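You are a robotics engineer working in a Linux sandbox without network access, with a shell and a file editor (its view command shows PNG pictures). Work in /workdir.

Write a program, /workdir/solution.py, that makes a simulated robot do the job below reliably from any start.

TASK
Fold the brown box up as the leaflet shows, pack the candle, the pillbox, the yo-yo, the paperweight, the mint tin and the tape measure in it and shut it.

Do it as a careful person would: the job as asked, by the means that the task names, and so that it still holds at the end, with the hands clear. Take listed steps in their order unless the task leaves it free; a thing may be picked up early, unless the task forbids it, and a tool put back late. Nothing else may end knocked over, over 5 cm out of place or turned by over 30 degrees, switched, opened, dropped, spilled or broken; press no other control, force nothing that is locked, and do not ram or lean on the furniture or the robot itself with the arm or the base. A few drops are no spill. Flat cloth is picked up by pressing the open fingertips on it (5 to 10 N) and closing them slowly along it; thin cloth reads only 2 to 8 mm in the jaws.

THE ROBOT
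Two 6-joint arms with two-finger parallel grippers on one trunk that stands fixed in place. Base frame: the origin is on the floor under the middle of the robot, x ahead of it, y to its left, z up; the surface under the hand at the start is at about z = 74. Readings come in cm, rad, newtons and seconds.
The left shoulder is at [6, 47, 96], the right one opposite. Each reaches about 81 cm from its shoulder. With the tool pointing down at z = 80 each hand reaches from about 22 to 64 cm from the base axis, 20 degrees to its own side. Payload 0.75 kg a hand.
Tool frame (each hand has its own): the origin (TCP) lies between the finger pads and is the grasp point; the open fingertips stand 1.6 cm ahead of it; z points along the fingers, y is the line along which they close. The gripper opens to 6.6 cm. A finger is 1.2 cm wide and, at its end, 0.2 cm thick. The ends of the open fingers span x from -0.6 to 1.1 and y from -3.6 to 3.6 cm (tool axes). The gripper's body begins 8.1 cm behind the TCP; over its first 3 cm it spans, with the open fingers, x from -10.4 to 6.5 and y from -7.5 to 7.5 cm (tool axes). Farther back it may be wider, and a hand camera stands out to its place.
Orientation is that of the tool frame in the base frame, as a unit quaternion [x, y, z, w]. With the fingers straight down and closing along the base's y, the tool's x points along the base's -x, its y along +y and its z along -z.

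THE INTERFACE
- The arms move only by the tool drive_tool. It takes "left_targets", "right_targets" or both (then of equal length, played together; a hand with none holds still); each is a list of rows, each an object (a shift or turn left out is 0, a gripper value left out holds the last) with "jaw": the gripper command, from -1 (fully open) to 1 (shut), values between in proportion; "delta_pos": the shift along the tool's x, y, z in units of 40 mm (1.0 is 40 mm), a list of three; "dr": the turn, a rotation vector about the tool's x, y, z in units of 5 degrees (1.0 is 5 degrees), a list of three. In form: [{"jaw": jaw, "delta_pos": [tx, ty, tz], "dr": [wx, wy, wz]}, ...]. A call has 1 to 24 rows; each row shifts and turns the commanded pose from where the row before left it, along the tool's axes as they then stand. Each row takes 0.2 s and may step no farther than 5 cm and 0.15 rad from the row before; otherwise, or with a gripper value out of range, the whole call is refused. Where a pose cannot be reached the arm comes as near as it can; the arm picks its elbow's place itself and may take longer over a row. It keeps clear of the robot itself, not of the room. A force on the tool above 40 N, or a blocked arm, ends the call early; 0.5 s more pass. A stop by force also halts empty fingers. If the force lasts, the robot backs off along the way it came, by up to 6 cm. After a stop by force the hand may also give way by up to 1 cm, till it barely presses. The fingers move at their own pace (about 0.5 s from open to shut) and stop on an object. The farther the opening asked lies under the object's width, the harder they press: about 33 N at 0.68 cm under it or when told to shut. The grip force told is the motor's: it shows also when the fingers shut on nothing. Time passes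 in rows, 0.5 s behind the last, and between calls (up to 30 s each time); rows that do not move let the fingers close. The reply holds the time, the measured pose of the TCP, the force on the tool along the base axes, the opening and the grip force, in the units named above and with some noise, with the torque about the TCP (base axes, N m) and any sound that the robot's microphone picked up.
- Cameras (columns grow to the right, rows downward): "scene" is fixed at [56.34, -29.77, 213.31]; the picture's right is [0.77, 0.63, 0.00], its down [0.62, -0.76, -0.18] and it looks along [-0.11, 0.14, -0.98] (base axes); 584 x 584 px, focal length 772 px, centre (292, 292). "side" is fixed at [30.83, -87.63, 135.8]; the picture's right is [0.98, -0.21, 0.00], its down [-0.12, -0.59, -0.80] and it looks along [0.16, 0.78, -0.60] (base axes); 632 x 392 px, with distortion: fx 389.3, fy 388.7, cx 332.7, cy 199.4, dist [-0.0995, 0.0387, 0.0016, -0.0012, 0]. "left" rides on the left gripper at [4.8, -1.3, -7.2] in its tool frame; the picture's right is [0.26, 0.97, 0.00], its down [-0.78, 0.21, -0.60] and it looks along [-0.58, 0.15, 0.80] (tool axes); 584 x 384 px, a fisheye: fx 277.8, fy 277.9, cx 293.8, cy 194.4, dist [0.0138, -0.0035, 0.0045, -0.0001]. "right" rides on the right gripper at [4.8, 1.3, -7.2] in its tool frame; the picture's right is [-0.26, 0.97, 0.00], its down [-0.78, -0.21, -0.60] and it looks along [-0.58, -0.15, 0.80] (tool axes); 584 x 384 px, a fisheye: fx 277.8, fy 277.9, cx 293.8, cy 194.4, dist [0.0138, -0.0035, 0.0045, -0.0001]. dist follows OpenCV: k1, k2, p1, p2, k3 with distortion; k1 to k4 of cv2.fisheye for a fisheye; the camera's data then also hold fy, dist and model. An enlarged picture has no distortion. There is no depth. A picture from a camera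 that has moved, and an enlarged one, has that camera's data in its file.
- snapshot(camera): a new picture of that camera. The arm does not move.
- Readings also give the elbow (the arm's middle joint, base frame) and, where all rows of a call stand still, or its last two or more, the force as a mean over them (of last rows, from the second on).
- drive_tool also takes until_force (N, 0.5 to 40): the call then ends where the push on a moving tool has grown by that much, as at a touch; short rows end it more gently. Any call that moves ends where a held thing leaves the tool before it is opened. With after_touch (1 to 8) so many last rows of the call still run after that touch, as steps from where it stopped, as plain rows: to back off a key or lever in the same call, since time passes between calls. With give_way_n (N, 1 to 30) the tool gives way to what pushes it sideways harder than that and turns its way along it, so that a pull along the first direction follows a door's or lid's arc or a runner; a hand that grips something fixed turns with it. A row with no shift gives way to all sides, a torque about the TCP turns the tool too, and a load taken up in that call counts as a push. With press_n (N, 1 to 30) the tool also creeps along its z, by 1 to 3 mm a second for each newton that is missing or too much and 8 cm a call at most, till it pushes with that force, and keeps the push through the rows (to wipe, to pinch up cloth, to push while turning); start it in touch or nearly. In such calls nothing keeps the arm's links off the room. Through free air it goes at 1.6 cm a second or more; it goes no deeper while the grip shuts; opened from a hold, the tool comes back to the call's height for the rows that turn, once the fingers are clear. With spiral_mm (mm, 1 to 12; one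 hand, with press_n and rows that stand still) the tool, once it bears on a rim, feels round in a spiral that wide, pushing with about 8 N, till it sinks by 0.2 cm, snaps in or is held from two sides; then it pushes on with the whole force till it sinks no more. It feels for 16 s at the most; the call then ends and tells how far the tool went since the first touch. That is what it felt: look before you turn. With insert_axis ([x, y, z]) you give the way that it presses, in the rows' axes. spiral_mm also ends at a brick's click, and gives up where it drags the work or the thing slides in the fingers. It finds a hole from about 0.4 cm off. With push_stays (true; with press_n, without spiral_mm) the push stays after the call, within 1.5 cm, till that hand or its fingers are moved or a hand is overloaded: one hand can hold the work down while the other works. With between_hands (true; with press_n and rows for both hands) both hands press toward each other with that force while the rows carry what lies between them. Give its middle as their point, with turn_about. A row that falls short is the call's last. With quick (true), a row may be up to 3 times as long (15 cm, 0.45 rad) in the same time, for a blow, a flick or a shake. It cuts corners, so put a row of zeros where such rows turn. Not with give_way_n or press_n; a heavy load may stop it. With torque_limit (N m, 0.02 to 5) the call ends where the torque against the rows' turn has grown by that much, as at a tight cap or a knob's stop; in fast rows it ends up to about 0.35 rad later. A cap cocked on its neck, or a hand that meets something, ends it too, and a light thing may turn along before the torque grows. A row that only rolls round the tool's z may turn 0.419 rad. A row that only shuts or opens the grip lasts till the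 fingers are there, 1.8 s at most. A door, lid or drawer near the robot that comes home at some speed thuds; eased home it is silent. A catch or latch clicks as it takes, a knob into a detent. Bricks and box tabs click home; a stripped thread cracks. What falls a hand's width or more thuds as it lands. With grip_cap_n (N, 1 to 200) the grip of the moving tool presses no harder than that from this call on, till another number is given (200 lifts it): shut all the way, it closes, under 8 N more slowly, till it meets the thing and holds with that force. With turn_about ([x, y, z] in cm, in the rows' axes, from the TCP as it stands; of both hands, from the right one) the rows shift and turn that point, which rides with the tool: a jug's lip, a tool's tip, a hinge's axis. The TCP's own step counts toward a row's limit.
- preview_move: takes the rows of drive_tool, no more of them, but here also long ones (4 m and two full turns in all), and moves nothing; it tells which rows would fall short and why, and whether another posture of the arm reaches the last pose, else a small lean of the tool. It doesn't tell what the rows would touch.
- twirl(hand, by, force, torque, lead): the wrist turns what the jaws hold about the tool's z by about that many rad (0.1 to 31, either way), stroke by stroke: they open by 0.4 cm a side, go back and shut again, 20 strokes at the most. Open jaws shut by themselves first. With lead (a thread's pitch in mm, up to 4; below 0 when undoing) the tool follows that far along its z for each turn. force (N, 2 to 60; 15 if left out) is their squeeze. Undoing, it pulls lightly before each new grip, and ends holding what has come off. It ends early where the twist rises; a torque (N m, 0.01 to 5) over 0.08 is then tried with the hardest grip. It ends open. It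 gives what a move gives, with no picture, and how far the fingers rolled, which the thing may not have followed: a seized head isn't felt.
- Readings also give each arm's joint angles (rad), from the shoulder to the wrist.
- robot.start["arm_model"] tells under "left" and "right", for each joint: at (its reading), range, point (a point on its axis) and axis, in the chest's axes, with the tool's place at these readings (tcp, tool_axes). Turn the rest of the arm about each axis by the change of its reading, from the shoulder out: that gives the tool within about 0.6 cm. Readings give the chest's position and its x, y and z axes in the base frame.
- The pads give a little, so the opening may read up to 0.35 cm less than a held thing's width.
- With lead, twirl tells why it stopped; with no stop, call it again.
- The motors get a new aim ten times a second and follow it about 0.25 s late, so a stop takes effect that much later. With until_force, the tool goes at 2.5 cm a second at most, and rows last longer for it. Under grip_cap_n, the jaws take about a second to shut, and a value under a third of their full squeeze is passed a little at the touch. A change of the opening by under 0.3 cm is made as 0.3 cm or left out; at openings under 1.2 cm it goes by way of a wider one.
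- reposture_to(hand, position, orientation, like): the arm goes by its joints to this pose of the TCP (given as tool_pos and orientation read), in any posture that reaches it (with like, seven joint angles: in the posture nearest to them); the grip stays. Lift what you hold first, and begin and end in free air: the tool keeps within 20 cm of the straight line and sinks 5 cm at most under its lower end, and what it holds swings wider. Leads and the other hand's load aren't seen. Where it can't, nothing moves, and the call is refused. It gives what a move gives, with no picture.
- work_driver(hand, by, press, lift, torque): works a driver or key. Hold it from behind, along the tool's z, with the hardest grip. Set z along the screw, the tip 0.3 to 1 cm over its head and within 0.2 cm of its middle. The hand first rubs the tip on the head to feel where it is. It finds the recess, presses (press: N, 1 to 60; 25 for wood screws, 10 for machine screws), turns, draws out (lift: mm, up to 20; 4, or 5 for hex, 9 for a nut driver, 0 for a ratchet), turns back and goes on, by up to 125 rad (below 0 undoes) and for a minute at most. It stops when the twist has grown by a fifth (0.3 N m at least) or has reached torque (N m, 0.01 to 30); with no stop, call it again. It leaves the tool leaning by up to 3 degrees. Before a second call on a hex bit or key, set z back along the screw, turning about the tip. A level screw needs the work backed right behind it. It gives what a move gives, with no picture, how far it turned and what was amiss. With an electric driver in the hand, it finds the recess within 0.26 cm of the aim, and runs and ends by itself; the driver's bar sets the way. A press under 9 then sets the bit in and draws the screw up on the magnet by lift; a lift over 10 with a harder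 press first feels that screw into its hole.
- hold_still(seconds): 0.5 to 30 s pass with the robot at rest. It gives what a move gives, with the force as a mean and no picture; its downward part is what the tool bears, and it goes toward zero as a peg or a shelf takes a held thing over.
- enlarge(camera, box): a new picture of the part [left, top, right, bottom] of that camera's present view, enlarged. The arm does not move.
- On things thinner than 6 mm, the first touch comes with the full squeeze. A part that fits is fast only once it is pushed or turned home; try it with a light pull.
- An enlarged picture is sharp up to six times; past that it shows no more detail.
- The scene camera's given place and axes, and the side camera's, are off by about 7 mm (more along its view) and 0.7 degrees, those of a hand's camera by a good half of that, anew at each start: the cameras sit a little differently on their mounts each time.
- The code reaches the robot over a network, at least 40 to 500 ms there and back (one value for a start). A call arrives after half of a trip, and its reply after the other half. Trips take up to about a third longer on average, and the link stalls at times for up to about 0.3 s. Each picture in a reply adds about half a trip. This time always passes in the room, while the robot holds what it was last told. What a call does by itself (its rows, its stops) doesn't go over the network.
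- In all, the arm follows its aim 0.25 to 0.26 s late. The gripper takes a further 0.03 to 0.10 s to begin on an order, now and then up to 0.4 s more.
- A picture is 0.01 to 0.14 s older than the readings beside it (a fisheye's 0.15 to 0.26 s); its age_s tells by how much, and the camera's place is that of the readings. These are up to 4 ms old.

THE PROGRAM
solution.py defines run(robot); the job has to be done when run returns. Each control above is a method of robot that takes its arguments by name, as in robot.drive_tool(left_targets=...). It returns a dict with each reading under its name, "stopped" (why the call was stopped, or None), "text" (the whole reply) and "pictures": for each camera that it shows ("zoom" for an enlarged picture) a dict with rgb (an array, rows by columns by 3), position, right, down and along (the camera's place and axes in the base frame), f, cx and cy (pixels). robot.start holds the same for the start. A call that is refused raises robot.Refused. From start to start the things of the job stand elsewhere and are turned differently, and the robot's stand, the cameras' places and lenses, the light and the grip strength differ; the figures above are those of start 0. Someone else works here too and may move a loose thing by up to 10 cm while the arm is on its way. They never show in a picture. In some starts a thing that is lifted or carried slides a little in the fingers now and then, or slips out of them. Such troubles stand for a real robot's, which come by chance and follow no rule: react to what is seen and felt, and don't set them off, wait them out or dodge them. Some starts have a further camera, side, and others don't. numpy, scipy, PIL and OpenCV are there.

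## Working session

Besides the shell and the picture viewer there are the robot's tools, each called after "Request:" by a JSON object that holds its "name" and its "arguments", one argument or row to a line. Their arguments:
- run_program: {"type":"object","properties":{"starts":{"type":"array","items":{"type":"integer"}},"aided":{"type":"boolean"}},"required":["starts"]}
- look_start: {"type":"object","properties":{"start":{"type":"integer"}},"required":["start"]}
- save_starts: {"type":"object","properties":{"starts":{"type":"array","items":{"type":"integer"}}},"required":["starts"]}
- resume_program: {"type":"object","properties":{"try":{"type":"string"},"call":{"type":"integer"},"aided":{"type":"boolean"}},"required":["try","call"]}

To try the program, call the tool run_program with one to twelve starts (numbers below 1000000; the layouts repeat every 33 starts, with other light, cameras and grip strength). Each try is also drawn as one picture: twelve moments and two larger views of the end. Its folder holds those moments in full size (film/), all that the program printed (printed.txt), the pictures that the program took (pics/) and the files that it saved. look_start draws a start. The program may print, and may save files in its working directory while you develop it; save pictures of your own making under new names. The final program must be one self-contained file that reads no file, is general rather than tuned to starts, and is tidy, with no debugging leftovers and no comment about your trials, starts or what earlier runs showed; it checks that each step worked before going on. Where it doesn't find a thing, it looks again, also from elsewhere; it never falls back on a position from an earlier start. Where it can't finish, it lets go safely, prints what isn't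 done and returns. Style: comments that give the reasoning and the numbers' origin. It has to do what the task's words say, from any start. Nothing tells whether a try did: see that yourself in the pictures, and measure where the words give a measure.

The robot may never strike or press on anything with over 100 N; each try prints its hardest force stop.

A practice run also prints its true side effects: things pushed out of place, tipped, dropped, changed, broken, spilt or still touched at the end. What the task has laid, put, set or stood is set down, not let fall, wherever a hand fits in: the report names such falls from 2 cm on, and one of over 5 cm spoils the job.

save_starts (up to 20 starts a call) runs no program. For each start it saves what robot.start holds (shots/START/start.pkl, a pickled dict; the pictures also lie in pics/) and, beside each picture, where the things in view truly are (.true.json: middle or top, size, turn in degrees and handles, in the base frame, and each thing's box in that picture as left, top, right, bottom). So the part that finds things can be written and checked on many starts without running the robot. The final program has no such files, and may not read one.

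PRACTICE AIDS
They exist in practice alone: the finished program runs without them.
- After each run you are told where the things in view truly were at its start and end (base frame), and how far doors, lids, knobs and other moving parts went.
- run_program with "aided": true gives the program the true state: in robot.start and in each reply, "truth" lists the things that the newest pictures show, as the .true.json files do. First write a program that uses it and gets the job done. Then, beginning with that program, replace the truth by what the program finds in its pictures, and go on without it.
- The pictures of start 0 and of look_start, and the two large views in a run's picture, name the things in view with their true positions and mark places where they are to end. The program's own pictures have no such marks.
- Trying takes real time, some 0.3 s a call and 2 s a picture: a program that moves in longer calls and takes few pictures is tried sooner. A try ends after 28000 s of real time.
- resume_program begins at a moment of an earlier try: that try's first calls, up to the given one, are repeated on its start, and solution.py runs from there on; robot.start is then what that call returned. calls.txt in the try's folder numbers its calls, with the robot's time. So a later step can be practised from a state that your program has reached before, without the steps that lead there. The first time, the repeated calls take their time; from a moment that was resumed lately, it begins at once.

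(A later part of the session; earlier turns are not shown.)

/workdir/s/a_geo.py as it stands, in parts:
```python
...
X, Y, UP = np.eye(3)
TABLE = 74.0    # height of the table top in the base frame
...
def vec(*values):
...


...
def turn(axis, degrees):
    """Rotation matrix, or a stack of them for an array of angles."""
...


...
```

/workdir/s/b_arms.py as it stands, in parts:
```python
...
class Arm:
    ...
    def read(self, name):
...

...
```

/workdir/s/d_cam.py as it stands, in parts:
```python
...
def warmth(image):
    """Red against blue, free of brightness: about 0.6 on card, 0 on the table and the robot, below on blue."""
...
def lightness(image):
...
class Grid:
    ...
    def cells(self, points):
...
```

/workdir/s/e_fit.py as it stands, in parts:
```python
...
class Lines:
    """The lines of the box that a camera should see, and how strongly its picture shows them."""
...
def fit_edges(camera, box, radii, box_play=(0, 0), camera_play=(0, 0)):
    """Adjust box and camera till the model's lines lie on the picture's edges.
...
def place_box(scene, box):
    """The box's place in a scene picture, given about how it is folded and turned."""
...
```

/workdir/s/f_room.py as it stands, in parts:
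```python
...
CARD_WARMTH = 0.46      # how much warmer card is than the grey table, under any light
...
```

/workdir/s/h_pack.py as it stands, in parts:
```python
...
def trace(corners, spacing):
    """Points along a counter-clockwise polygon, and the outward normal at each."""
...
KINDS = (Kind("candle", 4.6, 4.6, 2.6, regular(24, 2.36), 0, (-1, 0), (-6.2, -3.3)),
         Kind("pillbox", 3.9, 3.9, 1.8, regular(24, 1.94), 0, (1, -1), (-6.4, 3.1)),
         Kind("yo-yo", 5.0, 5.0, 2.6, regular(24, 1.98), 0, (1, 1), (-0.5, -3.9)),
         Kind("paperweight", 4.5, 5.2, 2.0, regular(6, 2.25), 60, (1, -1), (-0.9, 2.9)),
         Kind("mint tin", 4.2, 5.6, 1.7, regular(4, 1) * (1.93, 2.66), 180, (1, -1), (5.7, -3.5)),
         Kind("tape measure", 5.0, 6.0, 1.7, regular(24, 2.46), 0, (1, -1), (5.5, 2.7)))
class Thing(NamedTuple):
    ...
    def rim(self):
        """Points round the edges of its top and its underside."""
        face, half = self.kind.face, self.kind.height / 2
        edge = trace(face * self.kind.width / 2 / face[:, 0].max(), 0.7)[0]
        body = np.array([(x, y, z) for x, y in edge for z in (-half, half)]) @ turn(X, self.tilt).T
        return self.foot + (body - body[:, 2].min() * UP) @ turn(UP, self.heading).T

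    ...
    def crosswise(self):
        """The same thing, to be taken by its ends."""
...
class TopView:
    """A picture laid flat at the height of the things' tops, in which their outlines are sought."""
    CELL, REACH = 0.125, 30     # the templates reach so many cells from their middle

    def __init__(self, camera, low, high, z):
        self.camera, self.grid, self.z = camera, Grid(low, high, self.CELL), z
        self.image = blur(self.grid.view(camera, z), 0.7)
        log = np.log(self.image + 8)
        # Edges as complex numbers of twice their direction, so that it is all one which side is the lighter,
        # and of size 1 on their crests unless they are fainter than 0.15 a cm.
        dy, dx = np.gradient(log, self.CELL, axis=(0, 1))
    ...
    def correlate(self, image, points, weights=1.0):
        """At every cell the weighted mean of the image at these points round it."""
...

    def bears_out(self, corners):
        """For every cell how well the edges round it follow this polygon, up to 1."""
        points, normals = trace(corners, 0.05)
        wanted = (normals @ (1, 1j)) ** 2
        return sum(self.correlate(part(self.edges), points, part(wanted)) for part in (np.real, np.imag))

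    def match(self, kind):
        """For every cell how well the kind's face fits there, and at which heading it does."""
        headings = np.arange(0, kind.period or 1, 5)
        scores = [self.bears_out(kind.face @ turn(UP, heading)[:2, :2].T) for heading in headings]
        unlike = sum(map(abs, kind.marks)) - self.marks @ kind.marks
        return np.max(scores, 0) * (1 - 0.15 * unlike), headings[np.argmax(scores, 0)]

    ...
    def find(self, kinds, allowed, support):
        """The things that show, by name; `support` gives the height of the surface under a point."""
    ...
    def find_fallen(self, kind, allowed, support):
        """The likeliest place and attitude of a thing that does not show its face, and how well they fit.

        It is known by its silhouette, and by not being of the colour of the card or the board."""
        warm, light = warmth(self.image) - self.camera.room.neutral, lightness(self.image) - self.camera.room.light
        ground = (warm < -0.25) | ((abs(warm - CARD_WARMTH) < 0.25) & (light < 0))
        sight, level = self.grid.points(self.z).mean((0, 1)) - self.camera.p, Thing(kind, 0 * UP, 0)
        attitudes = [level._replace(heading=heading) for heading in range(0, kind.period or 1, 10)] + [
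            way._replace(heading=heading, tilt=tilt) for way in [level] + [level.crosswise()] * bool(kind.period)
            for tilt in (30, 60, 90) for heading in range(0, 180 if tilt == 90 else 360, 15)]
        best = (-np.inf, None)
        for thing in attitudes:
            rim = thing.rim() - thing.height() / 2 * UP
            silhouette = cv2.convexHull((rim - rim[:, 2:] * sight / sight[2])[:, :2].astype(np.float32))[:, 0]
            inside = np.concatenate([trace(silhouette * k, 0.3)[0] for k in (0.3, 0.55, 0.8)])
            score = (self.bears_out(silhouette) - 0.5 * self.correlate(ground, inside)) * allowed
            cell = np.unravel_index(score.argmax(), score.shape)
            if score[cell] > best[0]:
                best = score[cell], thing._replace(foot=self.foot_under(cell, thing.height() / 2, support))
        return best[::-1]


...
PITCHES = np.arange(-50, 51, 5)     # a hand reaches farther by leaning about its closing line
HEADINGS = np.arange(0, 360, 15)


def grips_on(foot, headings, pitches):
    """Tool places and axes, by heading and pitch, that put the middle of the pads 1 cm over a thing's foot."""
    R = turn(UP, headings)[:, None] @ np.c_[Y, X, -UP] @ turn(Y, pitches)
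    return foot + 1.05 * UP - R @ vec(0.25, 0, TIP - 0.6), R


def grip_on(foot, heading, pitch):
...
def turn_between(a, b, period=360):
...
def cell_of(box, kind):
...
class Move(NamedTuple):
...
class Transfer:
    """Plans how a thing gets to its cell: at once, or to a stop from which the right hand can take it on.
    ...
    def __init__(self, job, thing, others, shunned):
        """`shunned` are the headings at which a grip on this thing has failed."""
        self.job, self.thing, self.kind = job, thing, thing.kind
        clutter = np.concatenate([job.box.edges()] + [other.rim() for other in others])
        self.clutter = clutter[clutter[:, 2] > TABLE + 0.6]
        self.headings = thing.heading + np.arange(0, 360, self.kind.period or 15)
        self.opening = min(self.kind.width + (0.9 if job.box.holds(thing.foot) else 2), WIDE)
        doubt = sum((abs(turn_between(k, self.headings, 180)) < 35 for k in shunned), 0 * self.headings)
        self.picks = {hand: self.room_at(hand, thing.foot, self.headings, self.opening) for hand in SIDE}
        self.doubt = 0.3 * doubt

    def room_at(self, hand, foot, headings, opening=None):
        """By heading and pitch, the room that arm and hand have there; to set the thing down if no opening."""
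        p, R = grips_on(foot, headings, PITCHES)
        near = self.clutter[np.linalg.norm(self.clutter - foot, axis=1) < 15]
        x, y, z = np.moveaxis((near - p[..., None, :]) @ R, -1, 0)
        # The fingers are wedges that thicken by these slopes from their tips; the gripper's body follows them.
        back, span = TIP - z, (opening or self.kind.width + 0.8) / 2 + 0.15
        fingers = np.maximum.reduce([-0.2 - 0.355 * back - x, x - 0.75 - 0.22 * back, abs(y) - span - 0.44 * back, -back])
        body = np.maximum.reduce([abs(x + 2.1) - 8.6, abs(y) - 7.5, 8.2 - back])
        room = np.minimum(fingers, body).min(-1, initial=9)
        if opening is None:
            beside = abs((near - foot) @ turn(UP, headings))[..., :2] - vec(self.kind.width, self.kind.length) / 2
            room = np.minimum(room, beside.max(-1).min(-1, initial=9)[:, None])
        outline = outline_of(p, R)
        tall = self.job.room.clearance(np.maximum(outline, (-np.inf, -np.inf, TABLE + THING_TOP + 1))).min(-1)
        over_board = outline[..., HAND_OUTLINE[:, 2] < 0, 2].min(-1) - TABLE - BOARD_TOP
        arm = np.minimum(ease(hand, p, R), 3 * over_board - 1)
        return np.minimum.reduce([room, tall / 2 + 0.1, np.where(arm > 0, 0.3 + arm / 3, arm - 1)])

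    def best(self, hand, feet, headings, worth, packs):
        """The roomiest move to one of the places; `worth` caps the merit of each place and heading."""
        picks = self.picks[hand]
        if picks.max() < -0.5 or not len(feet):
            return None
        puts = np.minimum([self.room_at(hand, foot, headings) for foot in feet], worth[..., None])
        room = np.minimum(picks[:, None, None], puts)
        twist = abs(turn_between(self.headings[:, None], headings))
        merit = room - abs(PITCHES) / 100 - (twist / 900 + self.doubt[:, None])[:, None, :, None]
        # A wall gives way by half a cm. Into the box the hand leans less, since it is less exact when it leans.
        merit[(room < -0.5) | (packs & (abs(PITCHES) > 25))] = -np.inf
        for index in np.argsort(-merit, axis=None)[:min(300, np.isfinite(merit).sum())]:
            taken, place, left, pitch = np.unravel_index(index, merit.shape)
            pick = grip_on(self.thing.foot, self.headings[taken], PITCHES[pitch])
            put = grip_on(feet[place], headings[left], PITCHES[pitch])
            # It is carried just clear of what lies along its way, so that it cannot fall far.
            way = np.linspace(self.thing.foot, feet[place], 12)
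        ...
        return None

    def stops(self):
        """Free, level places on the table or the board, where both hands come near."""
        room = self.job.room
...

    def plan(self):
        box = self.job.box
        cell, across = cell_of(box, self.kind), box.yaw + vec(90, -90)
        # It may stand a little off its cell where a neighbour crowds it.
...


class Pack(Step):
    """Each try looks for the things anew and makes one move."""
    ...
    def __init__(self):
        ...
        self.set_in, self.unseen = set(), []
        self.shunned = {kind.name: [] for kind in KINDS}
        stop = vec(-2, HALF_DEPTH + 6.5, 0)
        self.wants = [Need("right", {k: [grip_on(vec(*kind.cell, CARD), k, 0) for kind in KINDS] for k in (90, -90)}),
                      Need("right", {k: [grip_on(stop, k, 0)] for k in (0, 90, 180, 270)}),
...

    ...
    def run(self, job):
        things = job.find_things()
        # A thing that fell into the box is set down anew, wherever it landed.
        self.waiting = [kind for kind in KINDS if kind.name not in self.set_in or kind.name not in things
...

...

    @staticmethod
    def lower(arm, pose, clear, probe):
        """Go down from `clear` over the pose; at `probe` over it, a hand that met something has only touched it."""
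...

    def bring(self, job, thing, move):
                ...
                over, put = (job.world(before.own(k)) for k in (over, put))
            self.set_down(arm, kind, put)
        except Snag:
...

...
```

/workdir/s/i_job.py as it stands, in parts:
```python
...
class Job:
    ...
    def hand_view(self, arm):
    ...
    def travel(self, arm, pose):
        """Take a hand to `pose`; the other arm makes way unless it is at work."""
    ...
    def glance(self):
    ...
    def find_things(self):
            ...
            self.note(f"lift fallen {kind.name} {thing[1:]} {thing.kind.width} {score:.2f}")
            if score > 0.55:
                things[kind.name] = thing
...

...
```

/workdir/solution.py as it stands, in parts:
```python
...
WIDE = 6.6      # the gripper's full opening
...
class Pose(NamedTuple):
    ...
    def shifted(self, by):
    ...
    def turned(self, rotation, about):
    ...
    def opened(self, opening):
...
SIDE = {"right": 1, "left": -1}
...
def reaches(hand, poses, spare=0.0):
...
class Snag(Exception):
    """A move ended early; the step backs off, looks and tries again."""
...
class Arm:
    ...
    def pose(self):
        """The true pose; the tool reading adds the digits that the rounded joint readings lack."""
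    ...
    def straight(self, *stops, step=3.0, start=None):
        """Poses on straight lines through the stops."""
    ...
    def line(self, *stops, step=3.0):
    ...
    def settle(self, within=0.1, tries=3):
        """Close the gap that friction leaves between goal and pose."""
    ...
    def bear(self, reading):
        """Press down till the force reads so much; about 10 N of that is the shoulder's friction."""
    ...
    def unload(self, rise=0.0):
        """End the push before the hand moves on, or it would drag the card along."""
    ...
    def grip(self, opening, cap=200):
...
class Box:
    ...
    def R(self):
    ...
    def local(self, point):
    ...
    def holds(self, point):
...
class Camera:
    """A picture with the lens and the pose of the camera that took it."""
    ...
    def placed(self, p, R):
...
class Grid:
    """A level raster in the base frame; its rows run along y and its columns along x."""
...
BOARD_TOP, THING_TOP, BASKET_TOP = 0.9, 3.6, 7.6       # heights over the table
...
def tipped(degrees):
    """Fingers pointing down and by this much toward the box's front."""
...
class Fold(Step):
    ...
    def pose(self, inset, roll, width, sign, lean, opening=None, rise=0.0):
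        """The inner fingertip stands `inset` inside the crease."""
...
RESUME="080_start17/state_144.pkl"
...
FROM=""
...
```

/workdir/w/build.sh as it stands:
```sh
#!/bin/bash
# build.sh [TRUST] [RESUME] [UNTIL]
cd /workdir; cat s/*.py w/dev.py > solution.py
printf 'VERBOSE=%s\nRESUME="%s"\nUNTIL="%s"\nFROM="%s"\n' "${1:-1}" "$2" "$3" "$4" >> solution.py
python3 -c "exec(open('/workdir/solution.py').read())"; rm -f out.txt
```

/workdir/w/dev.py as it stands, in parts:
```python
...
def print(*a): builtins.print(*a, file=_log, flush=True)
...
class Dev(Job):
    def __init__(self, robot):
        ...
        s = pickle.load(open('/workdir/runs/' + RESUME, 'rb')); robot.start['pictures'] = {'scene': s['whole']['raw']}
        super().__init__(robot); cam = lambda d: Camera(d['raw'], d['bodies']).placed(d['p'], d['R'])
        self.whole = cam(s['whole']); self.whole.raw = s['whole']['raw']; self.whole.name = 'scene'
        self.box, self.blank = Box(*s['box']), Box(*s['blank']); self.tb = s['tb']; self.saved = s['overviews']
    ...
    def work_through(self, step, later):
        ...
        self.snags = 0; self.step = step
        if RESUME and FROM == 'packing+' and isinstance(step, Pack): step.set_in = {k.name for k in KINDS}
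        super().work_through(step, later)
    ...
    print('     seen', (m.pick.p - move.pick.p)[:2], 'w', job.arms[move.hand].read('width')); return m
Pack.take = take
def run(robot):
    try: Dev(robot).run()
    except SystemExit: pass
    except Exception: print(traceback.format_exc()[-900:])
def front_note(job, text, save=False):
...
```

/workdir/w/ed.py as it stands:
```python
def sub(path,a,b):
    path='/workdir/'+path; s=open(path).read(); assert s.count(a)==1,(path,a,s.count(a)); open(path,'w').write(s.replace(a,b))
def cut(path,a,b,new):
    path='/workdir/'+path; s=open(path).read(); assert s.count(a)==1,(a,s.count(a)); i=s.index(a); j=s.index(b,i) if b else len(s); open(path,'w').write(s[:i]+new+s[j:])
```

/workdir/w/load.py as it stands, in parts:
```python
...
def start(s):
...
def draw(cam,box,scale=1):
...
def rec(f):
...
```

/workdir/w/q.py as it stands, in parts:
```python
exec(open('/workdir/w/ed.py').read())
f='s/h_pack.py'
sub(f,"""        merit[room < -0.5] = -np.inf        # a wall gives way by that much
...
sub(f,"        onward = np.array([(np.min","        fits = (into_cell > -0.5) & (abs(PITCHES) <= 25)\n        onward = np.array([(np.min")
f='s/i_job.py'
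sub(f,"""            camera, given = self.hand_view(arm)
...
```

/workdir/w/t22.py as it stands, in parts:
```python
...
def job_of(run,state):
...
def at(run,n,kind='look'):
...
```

```bash
cd /workdir; cat > w/t23.py <<'E'
exec(open('/workdir/w/t22.py').read().split("if __name__")[0])
j=job_of('080_start12','state_931.pkl'); c=at('080_start12',931)['c']; c.room=j.room
f=vec(34.9,-4.1); v=TopView(c,f-7,f+7,TABLE+2.6)
t,s=v.find_fallen(KINDS[3],np.linalg.norm(v.grid.xy-f,axis=-1)<2,j.support)
warm, light = warmth(v.image) - j.room.neutral, lightness(v.image) - j.room.light
ground = (warm < -0.25) | ((abs(warm - CARD_WARMTH) < 0.25) & (light < 0))
def show(v,t):
    im=cv2.resize(v.image[...,::-1].astype(np.uint8),None,fx=4,fy=4)
    for tt,col in ((t,(0,255,0)),(t._replace(heading=6),(0,0,255))):
        r=tt.rim(); r=r-c.p; r=c.p+r*(v.z-c.p[2])/r[:,2:]
        cv2.polylines(im,[cv2.convexHull(((v.grid.cells(r)+.5)*4).astype(np.int32))],True,col,1)
    return im
g=lambda a:cv2.resize(np.dstack([np.clip(a*255,0,255).astype(np.uint8)]*3),None,fx=4,fy=4)
cv2.imwrite('w/m.png',np.hstack([show(v,t),g(abs(v.edges)),g(ground*1.)]))
E
python3 w/t23.py
```

```text
(no output)
```

View /workdir/w/m.png

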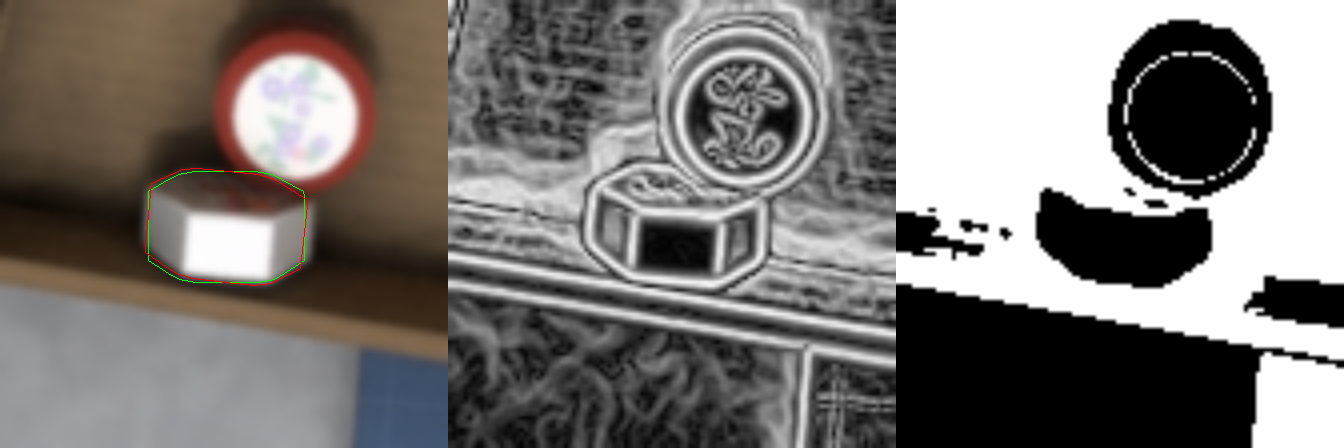

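```bash
cd /workdir; python3 - <<'E'
exec(open('/workdir/w/ed.py').read())
P='s/h_pack.py'
sub(P,'''    def bears_out(self, corners):
        """For every cell how well the edges round it follow this polygon, up to 1."""
        points, normals = trace(corners, 0.05)
        wanted''','''    def bears_out(self, points, normals):
        """For every cell how well the edges round it follow this outline, up to 1."""
        wanted''')
sub(P,'''self.bears_out(kind.face @ turn(UP, heading)[:2, :2].T)''','''self.bears_out(*trace(kind.face @ turn(UP, heading)[:2, :2].T, 0.05))''')
sub(P,'''            score = (self.bears_out(silhouette) - 0.5 * self.correlate(ground, inside)) * allowed
''','''            # The weakest of its four sides counts extra, or any straight edge would do for half of it.
            sides = [self.bears_out(*side) for side in zip(*(np.array_split(k, 4) for k in trace(silhouette, 0.05)))]
            score = (np.mean(sides, 0) + np.min(sides, 0) - 0.8 * self.correlate(ground, inside)) * allowed
''')
sub(P,'''        edge = trace(face * self.kind.width / 2 / face[:, 0].max(), 0.7)[0]
''','''        corners = face * self.kind.width / 2 / face[:, 0].max()
        edge = np.r_[corners, trace(corners, 1.0)[0]]
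''')
E
python3 w/t22.py
```

```text
{'mint tin': np.float64(0.8035297801952069), 'pillbox': np.float64(0.7968371806121762), 'yo-yo': np.float64(0.7877148043623161), 'tape measure': np.float64(0.7790802174762093), 'candle': np.float64(0.7295974384184678), 'paperweight': np.float64(0.3357401170738026)}
(array([35.02, -4.11, 74.3 ]), 0, 90) 5.2 0.9427588 8.771445512771606
(array([34.9 , -4.09, 74.3 ]), 0, 90) 5.2 0.86232543 {'name': 'paperweight', 'centre': [35.6, -3.6, 76.6], 'size': [5.2, 4.5, 2.0], 'yaw': -174.0, 'tilt': 90, 'foot_top_z': [73.2, 79.9]}
false candle (array([48.94, 22.92, 74.  ]), 300, 30) 0.4411316
false pillbox (array([37.04,  0.79, 74.  ]), 195, 60) 0.545636
false yo-yo (array([49.  , 27.76, 74.  ]), 285, 60) 0.41385838
false paperweight (array([71.37, 22.56, 74.  ]), 60, 90) 0.50707036Traceback (most recent call last):
  File "/workdir/w/t22.py", line 18, in <module>
    t,s=v.find_fallen(k,j.open_to_search(v,F),j.support); print('false',k.name,t[1:],s)
        ~~~~~~~~~~~~~^^^^^^^^^^^^^^^^^^^^^^^^^^^^^^^^^^^
  File "/workdir/s/h_pack.py", line 142, in find_fallen
    sides = [self.bears_out(*side) for side in zip(*(np.array_split(k, 4) for k in trace(silhouette, 0.05)))]
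             ~~~~~~~~~~~~~~^^^^^^^
  File "/workdir/s/h_pack.py", line 96, in bears_out
    return sum(self.correlate(part(self.edges), points, part(wanted)) for part in (np.real, np.imag))
  File "/workdir/s/h_pack.py", line 96, in <genexpr>
    return sum(self.correlate(part(self.edges), points, part(wanted)) for part in (np.real, np.imag))
               ~~~~~~~~~~~~~~^^^^^^^^^^^^^^^^^^^^^^^^^^^^^^^^^^^^^^^^
  File "/workdir/s/h_pack.py", line 90, in correlate
    np.add.at(kernel, (cells[:, 1], cells[:, 0]), weights / len(points))
    ~~~~~~~~~^^^^^^^^^^^^^^^^^^^^^^^^^^^^^^^^^^^^^^^^^^^^^^^^^^^^^^^^^^^
IndexError: index 61 is out of bounds for axis 0 with size 61
```

```bash
cd /workdir; python3 - <<'E'
exec(open('/workdir/w/ed.py').read())
P='s/h_pack.py'
sub(P,"CELL, REACH = 0.125, 30 ","CELL, REACH = 0.125, 40 ")
sub('s/i_job.py','if score > 0.55:','if score > 0.6:        # the things score 0.85 or more, stray edges up to 0.55')
cut(P,'''        self.headings = thing.heading + np.arange(0, 360, self.kind.period or 15)''','    def room_at(self','''        # A thing that is tipped is taken at the height of its middle, by the ends of the line it is tipped about.
        self.hang = thing.height() / 2 - PADS if thing.tilt else 0.0
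        self.foot = thing.foot + self.hang * UP
        self.headings = thing.heading + np.arange(0, 360, 180 if thing.tilt else self.kind.period or 15)
        self.opening = min(self.kind.width + (0.9 if job.box.holds(thing.foot) else 2), WIDE)
        self.doubt = sum((0.3 * (abs(turn_between(k, self.headings, 180)) < 35) for k in shunned), 0 * self.headings)
        self.picks = {hand: self.room_at(hand, self.foot, self.headings, self.opening) for hand in SIDE}

''')
sub(P,'''HEADINGS = np.arange(0, 360, 15)
''','''HEADINGS = np.arange(0, 360, 15)
PADS = 1.05                         # how high over a thing's foot the middle of the pads holds it
''')
sub(P,'''that put the middle of the pads 1 cm over a thing's foot."""''','''for a grip on the thing whose foot is given."""''')
sub(P,'foot + 1.05 * UP - R','foot + PADS * UP - R')
cut(P,'    def best(self, hand','    def stops(self):','''    def best(self, hand, feet, headings, worth, packs, tip=0):
        """The roomiest move to one of the places; `worth` caps the merit of each place and heading.

        On its way the hand may pitch by `tip`, and the thing with it."""
        picks = np.array([np.interp(PITCHES - tip, PITCHES, row, -9, -9) for row in self.picks[hand]])
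        if picks.max() < -0.5 or not len(feet):
            return None
        puts = np.minimum([self.room_at(hand, foot, headings) for foot in feet], worth[..., None])
        room = np.minimum(picks[:, None, None], puts)
        twist = abs(turn_between(self.headings[:, None], headings))
        merit = room - abs(PITCHES - tip) / 100 - (twist / 900 + self.doubt[:, None])[:, None, :, None]
        # A wall gives way by half a cm. Into the box the hand leans less, since it is less exact when it leans.
        merit[(room < -0.5) | (packs & (abs(PITCHES) > 25))] = -np.inf
        for index in np.argsort(-merit, axis=None)[:min(300, np.isfinite(merit).sum())]:
            taken, place, left, pitch = np.unravel_index(index, merit.shape)
            pick = grip_on(self.foot, self.headings[taken], PITCHES[pitch] - tip)
            put = grip_on(feet[place], headings[left], PITCHES[pitch])
            # It is carried just clear of what lies along its way, so that it cannot fall far.
            way = np.linspace(self.foot, feet[place], 12)
            beneath = np.linalg.norm((self.clutter[:, None] - way)[..., :2], axis=-1).min(1) < 6
            height = self.clutter[beneath, 2].max(initial=TABLE + BOARD_TOP) + 1.2 + 1.5 * self.hang
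            raised, over = pick.shifted((height - way[0, 2]) * UP), put.shifted((height - way[-1, 2]) * UP)
            if reaches(hand, self.job.arms[hand].straight(raised, over, put, start=pick), -0.3):
                return Move(hand, pick.opened(self.opening), raised, over, put, packs)
        return None

''')
sub(P,'''    def plan(self):
        box = self.job.box
''','''    def laying_flat(self):
        """A move to a stop for a thing that is tipped. On its edge, it has to be turned till it falls over."""
        feet = self.stops()
        near = 0.6 - 0.01 * np.linalg.norm(feet - self.foot, axis=1, keepdims=True)
        moves = (self.best(hand, feet, HEADINGS, near, False, tip)
                 for tip in ((60, -60, 45, -45) if self.thing.tilt == 90 else (0,)) for hand in SIDE)
        return next(filter(None, moves), None)

    def way_out(self, least):
        """For a thing with less than the least room for the fingers: poses that press on its top and slide it
        to where there is more, if possible to its cell."""
        now, cell = max(room.max() for room in self.picks.values()), cell_of(self.job.box, self.kind)
        if now >= least:
            return None
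        feet = np.r_[[cell], self.foot + Grid((-3, -3), (3.1, 3.1), 1).points(0).reshape(-1, 3) @ self.job.box.R.T]
        apart = np.linalg.norm((np.linspace(self.foot, feet, 9)[..., None, :] - self.clutter)[..., :2], axis=-1).min(-1)
        feet = feet[apart.min(0) > min(apart[0, 0], self.kind.length / 2) - 0.3]
        room = np.array([self.room_at("right", foot, self.headings, self.opening).max() for foot in feet])
        best = np.argmax(np.minimum(room, 0.3) - 0.03 * np.linalg.norm(feet - cell, axis=1))
        tops = [foot + (self.kind.height - 0.45) * UP for foot in (self.foot, feet[best])]
        merit = np.min([self.room_at("right", top, HEADINGS, 1.5) for top in tops], 0) - abs(PITCHES) / 30
        heading, pitch = np.unravel_index(merit.argmax(), merit.shape)
        if room[best] < now + 0.2 or merit.max() < -0.5:
            return None
        return [grip_on(top, HEADINGS[heading], PITCHES[pitch]).opened(1.5) for top in tops]

    def plan(self):
        if self.thing.tilt:
            return self.laying_flat()
        box = self.job.box
''')
sub(P,'''        self.shunned = {kind.name: [] for kind in KINDS}
''','''        self.shunned = {kind.name: [] for kind in KINDS}
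        self.failures = {kind.name: 0 for kind in KINDS}
''')
cut(P,'''        # A thing that fell into the box is set down anew''','''    @staticmethod
    def lower(''','''        inside = {name for name, thing in things.items() if job.box.holds(thing.foot) and not thing.tilt}
        # A thing that fell into the box is set down anew, wherever it landed.
        self.waiting = [kind for kind in KINDS if kind.name not in self.set_in & inside
                        or np.linalg.norm(things[kind.name].foot - cell_of(job.box, kind)) > 0.9]
        self.loose = len(inside) < len(KINDS)
        # What is tipped goes first, and what has failed again and again goes last.
        for name in sorted((kind.name for kind in self.waiting if kind.name in things),
                           key=lambda k: (self.failures[k] // 3, not things[k].tilt)):
            thing, others = things[name], [thing for other, thing in things.items() if other != name]
            self.failures[name] += 1
            for thing in [thing] + [thing.crosswise()] * (thing.kind.period == 180 and not thing.tilt):
                transfer = Transfer(job, thing, others, self.shunned[name])
                poses = name in inside and transfer.way_out(0.3 if self.failures[name] > 1 else -0.2)
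                if poses:
                    self.slide(job, *poses)
                    return
                move = transfer.plan()
                if move:
                    self.bring(job, thing, self.take(job, thing, move))
                    self.failures[name] = 0
                    return
        if self.waiting:
            raise Snag("no way is found to the things that are left")

    @staticmethod
    def slide(job, start, end):
        arm = job.right
        job.travel(arm, start.shifted(5 * UP))
        job.glance()
        arm.line(start.shifted(0.8 * UP), step=1.5)
        arm.settle(0.15, 2)
        arm.line(start, step=0.5)
        arm.bear(17)
        arm.line(end, step=0.6)
        arm.settle(0.2, 2)
        arm.unload(rise=0.5)
        arm.line(end.shifted(5 * UP))

    def confirm(self, job, thing, move):
        """Returns the move, corrected by what the hand's camera sees from close by."""
        kind, spot = thing.kind, thing.foot[:2]
        view = TopView(job.hand_view(job.arms[move.hand])[0], spot - 7, spot + 7, thing.foot[2] + kind.height)
        seen = view.find([kind], np.linalg.norm(view.grid.xy - spot, axis=-1) < 1.2, lambda point: thing.foot[2])
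        if seen:
            seen = seen[kind.name]
            twist = turn(UP, np.clip(turn_between(thing.heading, seen.heading, kind.period or 1), -10, 10))
            pick, raised = (k.turned(twist, thing.foot).shifted(seen.foot - thing.foot) for k in move[1:3])
            return move._replace(pick=pick, raised=raised)
        if not any(np.linalg.norm(thing.foot - foot) < 0.5 for foot in self.unseen):
            self.unseen.append(thing.foot)      # if the scene camera sees it there again, it is believed
            raise Snag(f"the {kind.name} is not where it was")
        return move

    def take(self, job, thing, move):
        arm, kind = job.arms[move.hand], thing.kind
        job.travel(arm, move.pick.shifted(4.8 * UP))
        if not thing.tilt:
            move = self.confirm(job, thing, move)
        self.shunned[kind.name].append(np.degrees(np.arctan2(move.pick.R[1, 1], move.pick.R[0, 1])))
        top = thing.height() / 2 + PADS if thing.tilt else kind.height
        self.lower(arm, move.pick, top + 0.3, top - 1.3)
        miss = arm.grip(0, cap=self.SQUEEZE) - kind.width
        if not (abs(miss) < 0.9 if thing.tilt else -0.5 < miss < 0.25):
            raise Snag(f"the grip on the {kind.name} is amiss")
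        self.shunned[kind.name].pop()
        self.set_in.discard(kind.name)
        return move

''')
cut(P,'''            self.set_down(arm, kind, put)''',None,'''            self.set_down(arm, thing, put)
        except Snag:
            if arm.read("width") > kind.width - 1:      # it is still held, and goes back to where it stood
                arm.line(arm.goal.shifted((over.p - arm.goal.p) * UP), move.raised, step=2)
                self.set_down(arm, thing, move.pick.opened(None))
            raise
        finally:
            arm.loaded = False
        if move.packs:
            self.set_in.add(kind.name)

    def set_down(self, arm, thing, pose):
        kind = thing.kind
        if thing.tilt:
            # It meets the table with an edge and turns flat between the pads, or else holds the hand up.
            for rise in np.arange(2.4, -0.1, -0.4):
                arm.line(pose.shifted(rise * UP), step=1.2)
                if arm.pose().p[2] > arm.goal.p[2] + 0.6:
                    break
        else:
            self.lower(arm, pose.shifted(-0.1 * UP), 3.4, 1.0)
        if arm.read("width") < kind.width - 1:
            raise Snag(f"the {kind.name} has slipped")
        arm.loaded = False
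        arm.grip(min(kind.width + 0.8, WIDE), cap=self.SQUEEZE)
        arm.line(pose.shifted(5 * UP), step=1.2)
''')
sub('w/dev.py',"Pack.take = take\n","""Pack.take = take
_slide = Pack.slide
def slide(job, a, b): print('  slide', job.rig.n, job.box.local(a.tips).round(1), job.box.local(b.tips).round(1)); _slide(job, a, b)
Pack.slide = staticmethod(slide)
""")
sub('w/dev.py',"        if RESUME and FROM == 'packing+' and isinstance(step, Pack): step.set_in = {k.name for k in KINDS}","        if RESUME and FROM[:8] == 'packing+' and isinstance(step, Pack): step.set_in = {k.name for k in KINDS[:int(FROM[8:] or 6)]}")
sub('w/dev.py',"Camera(d['raw'], d['bodies']).placed(d['p'], d['R'])\n        self.whole","Camera(d['raw'], d['bodies']).placed(d['p'], d['R'])\n        self.whole")
E
w/build.sh 2 080_start12/state_931.pkl shutting packing+3
# keep the old cells for this replay
cat >> solution.py <<'E'
KINDS = tuple(k._replace(cell=c) for k, c in zip(KINDS, [(-0.2,-4.0),(-6.4,3.0),(-0.9,2.7),(-5.9,-3.3),(5.7,-3.5),(5.5,2.7)]))
Pack.tries = 9
E
python3 w/mock.py 0 12 2>&1 | tail -5
```

```text
0 t1263 n534 cpu11 Foldtfs>(41,-15,-8) Earfei>(38,-18,-8) RollFriis>(39,-12,4) Shutstl>(38,-9,4) maxpitch 25 | BAD  | GAP RollFriis:-1.9
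12 t1312 n555 cpu13 cal>(37,-21,17) Foldtns>(43,-27,-32) RaiseFtfw>(35,-20,-12) RollFriis>(35,-12,32) BackEatbe>(35,-15,16) Shutstl>(33,-13,4) maxpitch 40 | BAD Foldtfw:-1.1/6.4 | GAP RollFriis:-1.6
```

Request:
{"name": "resume_program", "arguments": {
  "try": "080_start12",
  "call": 931,
  "aided": true
}}

```text
start 12: the program ran to its end; ended at 1902 s after 185 calls; force stops 0; side effects: none; picture: runs/082_start12/film.png
truly, at the start (base frame, cm): brown box middle [41.3, -26.9, 74.1], turned -163.0 degrees; candle middle [43.1, 12.7, 76.2], turned -81.0 degrees; brown box inside top [41.3, -27.1, 74.3], turned -163.0 degrees; pillbox middle [44.6, 3.8, 75.8], turned -81.0 degrees; yo-yo middle [52.0, 14.1, 76.2], turned -81.0 degrees; paperweight middle [53.4, 5.3, 75.9], turned -81.0 degrees; mint tin middle [60.8, 15.6, 75.7], turned -81.0 degrees; tape measure middle [62.1, 6.7, 75.7], turned -81.0 degrees; brown box left side middle [53.1, -23.2, 74.1], turned to 0.0 degrees (shut 90.0, open 0.0); brown box back wall middle [44.6, -37.3, 74.1], turned to -0.0 degrees (shut 90.0, open 0.0); brown box front wall middle [38.0, -16.5, 74.1], turned to -0.0 degrees (shut 90.0, open 0.0); blue kit board middle [52.7, 9.7, 74.4], turned -81.0 degrees; brown box left back ear middle [56.4, -33.6, 74.1], turned to 0.0 degrees (shut 90.0, open 0.0); brown box wall top middle [37.2, -14.0, 74.1], turned to -0.0 degrees (shut 90.0, open 0.0); brown box right side middle [29.4, -30.6, 74.1], turned to 0.0 degrees (shut 90.0, open 0.0); brown box left front ear middle [49.8, -12.5, 74.1], turned to -0.0 degrees (shut 90.0, open 0.0)
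truly, at the end (base frame, cm): brown box middle [34.7, -11.1, 74.1], turned -179.0 degrees; candle middle [34.5, -14.9, 75.6], turned -97.0 degrees; brown box inside top [34.7, -11.3, 74.3], turned -179.0 degrees; pillbox middle [28.3, -8.8, 75.2], turned 160.0 degrees; yo-yo middle [34.1, -8.5, 75.6], turned -101.0 degrees; paperweight middle [28.7, -14.3, 75.3], turned 122.0 degrees; mint tin middle [40.1, -14.9, 75.1], turned -90.0 degrees; tape measure middle [39.7, -9.1, 75.2], turned -83.0 degrees; brown box lid flap middle [35.1, -38.0, 85.6], turned to 69.3 degrees (shut 90.0, open 0.0); brown box left lid wing middle [44.6, -30.3, 81.7], turned to 93.1 degrees (shut 90.0, open 0.0); brown box lid middle [35.0, -31.0, 80.0], turned to -0.7 degrees (shut 90.0, open 0.0); brown box right lid wing middle [25.3, -30.6, 81.7], turned to 90.7 degrees (shut 90.0, open 0.0); brown box back wall middle [34.9, -21.8, 75.2], turned to 28.1 degrees (shut 90.0, open 0.0); brown box wall top middle [34.6, -2.7, 78.7], turned to 80.5 degrees (shut 90.0, open 0.0); brown box left back ear middle [42.5, -19.1, 76.4], turned to 95.2 degrees (shut 90.0, open 0.0); brown box front wall middle [34.6, -2.4, 76.4], turned to 89.4 degrees (shut 90.0, open 0.0)
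truly, parts that move: brown box left side turns from 90 (shut) to 0 (open) degrees: 0 at the start, 0 to 147 on the way, 88.8 at the end; brown box back wall turns from 90 (shut) to 0 (open) degrees: -0 at the start, -1.2 to 29.2 on the way, 28.1 at the end; brown box front wall turns from 90 (shut) to 0 (open) degrees: -0 at the start, -0.4 to 91.6 on the way, 89.4 at the end; brown box left back ear turns from 90 (shut) to 0 (open) degrees: 0 at the start, -28.9 to 172 on the way, 95.2 at the end; brown box wall top turns from 90 (shut) to 0 (open) degrees: -0 at the start, -0.1 to 98.2 on the way, 80.5 at the end; brown box right side turns from 90 (shut) to 0 (open) degrees: 0 at the start, 0 to 145.2 on the way, 91 at the end; brown box left front ear turns from 90 (shut) to 0 (open) degrees: -0 at the start, -29 to 127.3 on the way, 89.6 at the end; brown box right lid wing turns from 90 (shut) to 0 (open) degrees: 0 at the start, 0 to 164.8 on the way, 90.7 at the end
```

```bash
cd /workdir; cut -c1-150 runs/082_start12/out.txt | sed 's/ e[01]\.[0-9]//g'
```

```text
STEP 931 packing the candle, the pillbox, the yo-yo, the paperweight, the mint tin, the tape measure
  carry to [ 34. -12.] 0.0
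  look 943 t1602 [ 33.9 -12. ] 0 err [-0.7 -0.6 -1.2] K64/69 nbe99
 fallen paperweight (array([31.94, -5.38, 74.3 ]), 0, 90) 5.2 0.90
  things cand[-0.3 -3.7] pill[-7.9 -5.5] yo-y[-0.6  2.7] pape[-1.9  6.6] mint[27.1 27.7] tape[27.9 18.8]
  move 949 paperweight right [31.9 -5.4] -> [42.2  8.1] pitch 15 
     seen [0. 0.] w 5.17
  look 973 t1664 [ 33.9 -12. ] 0 err [-0.7 -0.6 -1.1] 
  things cand[-0.3 -3.7] pill[-8.  -5.4] yo-y[-0.7  2.6] pape[ 7.4 20.2] mint[27.2 27.7] tape[27.9 18.8]
  slide 974 [-7.8 -5.4  2.1] [-6.2  3.   2.1]
  look 993 t1695 [ 34.  -11.8] 0 err [-0.7 -0.7 -1.2] 
  things cand[-0.3 -3.7] pill[-6.4  2.3] yo-y[-0.5  2.8] pape[ 7.4 20. ] mint[27.  27.4] tape[27.9 18.6]
  move 994 paperweight right [41.4  8.2] -> [ 28.  -14.7] pitch 20 packs
     seen [0. 0.] w 4.45
  look 1019 t1739 [ 34.  -11.8] 0 err [-0.7 -0.7 -1.2] 
  things cand[-0.3 -3.7] pill[-6.4  2.3] yo-y[-0.5  2.6] pape[-6.  -3.1] mint[27.  27.4] tape[27.9 18.5]
  move 1020 mint tin left [61.1 15.6] -> [32.4  4. ] pitch 20 
     seen [-0.12 -0.25] w 4.12
  look 1040 t1779 [ 34.  -11.8] 0 err [-0.7 -0.7 -1.2] 
  things cand[-0.3 -3.7] pill[-6.4  2.3] yo-y[-0.5  2.6] pape[-6.  -3.1] mint[-1.6 15.6] tape[27.9 18.6]
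  move 1041 mint tin right [32.4  3.8] -> [ 39.9 -15. ] pitch 0 packs
     seen [0.   0.12] w 4.12
  look 1065 t1820 [ 34.  -11.8] 0 err [-0.7 -0.7 -1.2] 
  things cand[-0.3 -3.7] pill[-6.4  2.3] yo-y[-0.5  2.6] pape[-6.  -3.1] mint[ 5.4 -3.1] tape[27.9 18.6]
  move 1066 tape measure left [61.9  6.7] -> [32.6  3.8] pitch 45 
     seen [ 0.   -0.25] w 4.85
  look 1086 t1855 [ 34.  -11.8] 0 err [-0.7 -0.7 -1.2] 
  things cand[-0.3 -3.7] pill[-6.4  2.3] yo-y[-0.5  2.6] pape[-6.  -3.1] mint[ 5.4 -3.1] tape[-2.2 15.7]
  move 1087 tape measure right [31.8  3.9] -> [39.2 -8.8] pitch 0 packs
     seen [ 0.12 -0.25] w 4.83
   glance 1098 [ 0.02 -1.44] -0.17504293612083463
   glance 1100 [-0.07  1.41] 0.2675787085097408
   glance 1102 [ 0.05 -1.15] -0.1703121978477855
  look 1113 t1897 [ 34.  -11.8] 0 err [-0.7 -0.7 -1.2] 
  things cand[-0.3 -3.7] pill[-6.4  2.3] yo-y[-0.5  2.6] pape[-6.  -3.1] mint[ 5.3 -3.7] tape[5.2 2. ]
  look 1116 t1897 [ 34.  -11.8] 0 err [-0.7 -0.7 -1.2] 
STEP 1116 shutting the lid
```

```bash
cd /workdir; grep -H glance runs/07[1-9]*/out.txt runs/08*/out.txt | cut -c6-70; cat > w/t24.py <<'E'
exec(open('/workdir/w/t22.py').read().split("if __name__")[0])
ims=[]
for f in sorted(glob.glob('/workdir/runs/0[78]*/d*_glance.pkl')):
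    if f<'/workdir/runs/079': continue
    d=rec(f); i=int(f.split('/d')[-1][:3]); prev=[g for g in sorted(glob.glob(f.split('/d')[0]+'/d*_look.pkl')) if g<f][-1]; p=rec(prev); b0=p['b']
    mv=vec(*d['truth']['brown box']['centre'])-p['truth']['brown box']['centre']
    f1=place_box(d['c'],b0); f0=fit_edges(d['c'],b0,(4,3),box_play=(.5,1))
    print(f[14:],'true',mv[:2],'new',(f1.box.origin-b0.origin)[:2],f1.count,round(f1.share,2),round(Lines(d['c'],f1.box).score()),'old',(f0.box.origin-b0.origin)[:2],f0.count,round(f0.share,2),round(Lines(d['c'],f0.box).score()))
    if '082' in f: ims.append(cv2.resize(draw(d['c'],f1.box),(500,500)))
cv2.imwrite('w/m.png',np.hstack(ims))
E
python3 w/t24.py
```

```text
079_start10/out.txt:   glance 770 [  3.73 -21.46] 7.8679821632624
079_start9/out.txt:   glance 1101 [  2.92 -18.01] 7.7176604040670
079_start9/out.txt:   glance 1103 [-2.93 17.98] -8.07303739754051
079_start9/out.txt:   glance 1105 [  3.49 -19.56] 14.712298813611
082_start12/out.txt:   glance 1098 [ 0.02 -1.44] -0.1750429361208
082_start12/out.txt:   glance 1100 [-0.07  1.41] 0.26757870850974
082_start12/out.txt:   glance 1102 [ 0.05 -1.15] -0.1703121978477
079_start10/d044_glance.pkl true [0. 0.] new [  3.73 -21.46] 57 0.6 36 old [ 0.07 -0.  ] 105 0.73 96
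079_start9/d081_glance.pkl true [0. 0.] new [  2.92 -18.01] 49 0.51 17 old [-0.    0.05] 79 0.85 81
079_start9/d082_glance.pkl true [0. 0.] new [ 0.   -0.03] 121 0.61 93 old [-0.06  0.01] 122 0.63 98
079_start9/d083_glance.pkl true [0. 0.] new [  2.85 -18.01] 51 0.49 17 old [-0.01  0.05] 79 0.84 81
082_start12/d021_glance.pkl true [0. 0.] new [ 0.02 -1.44] 160 0.62 73 old [-0.05 -0.05] 157 0.96 183
082_start12/d022_glance.pkl true [0. 0.] new [ 0.01 -1.19] 159 0.6 93 old [-0.05 -0.03] 154 0.95 187
082_start12/d023_glance.pkl true [0. 0.] new [-0.   -1.21] 162 0.63 91 old [-0.03 -0.04] 160 0.96 189
```

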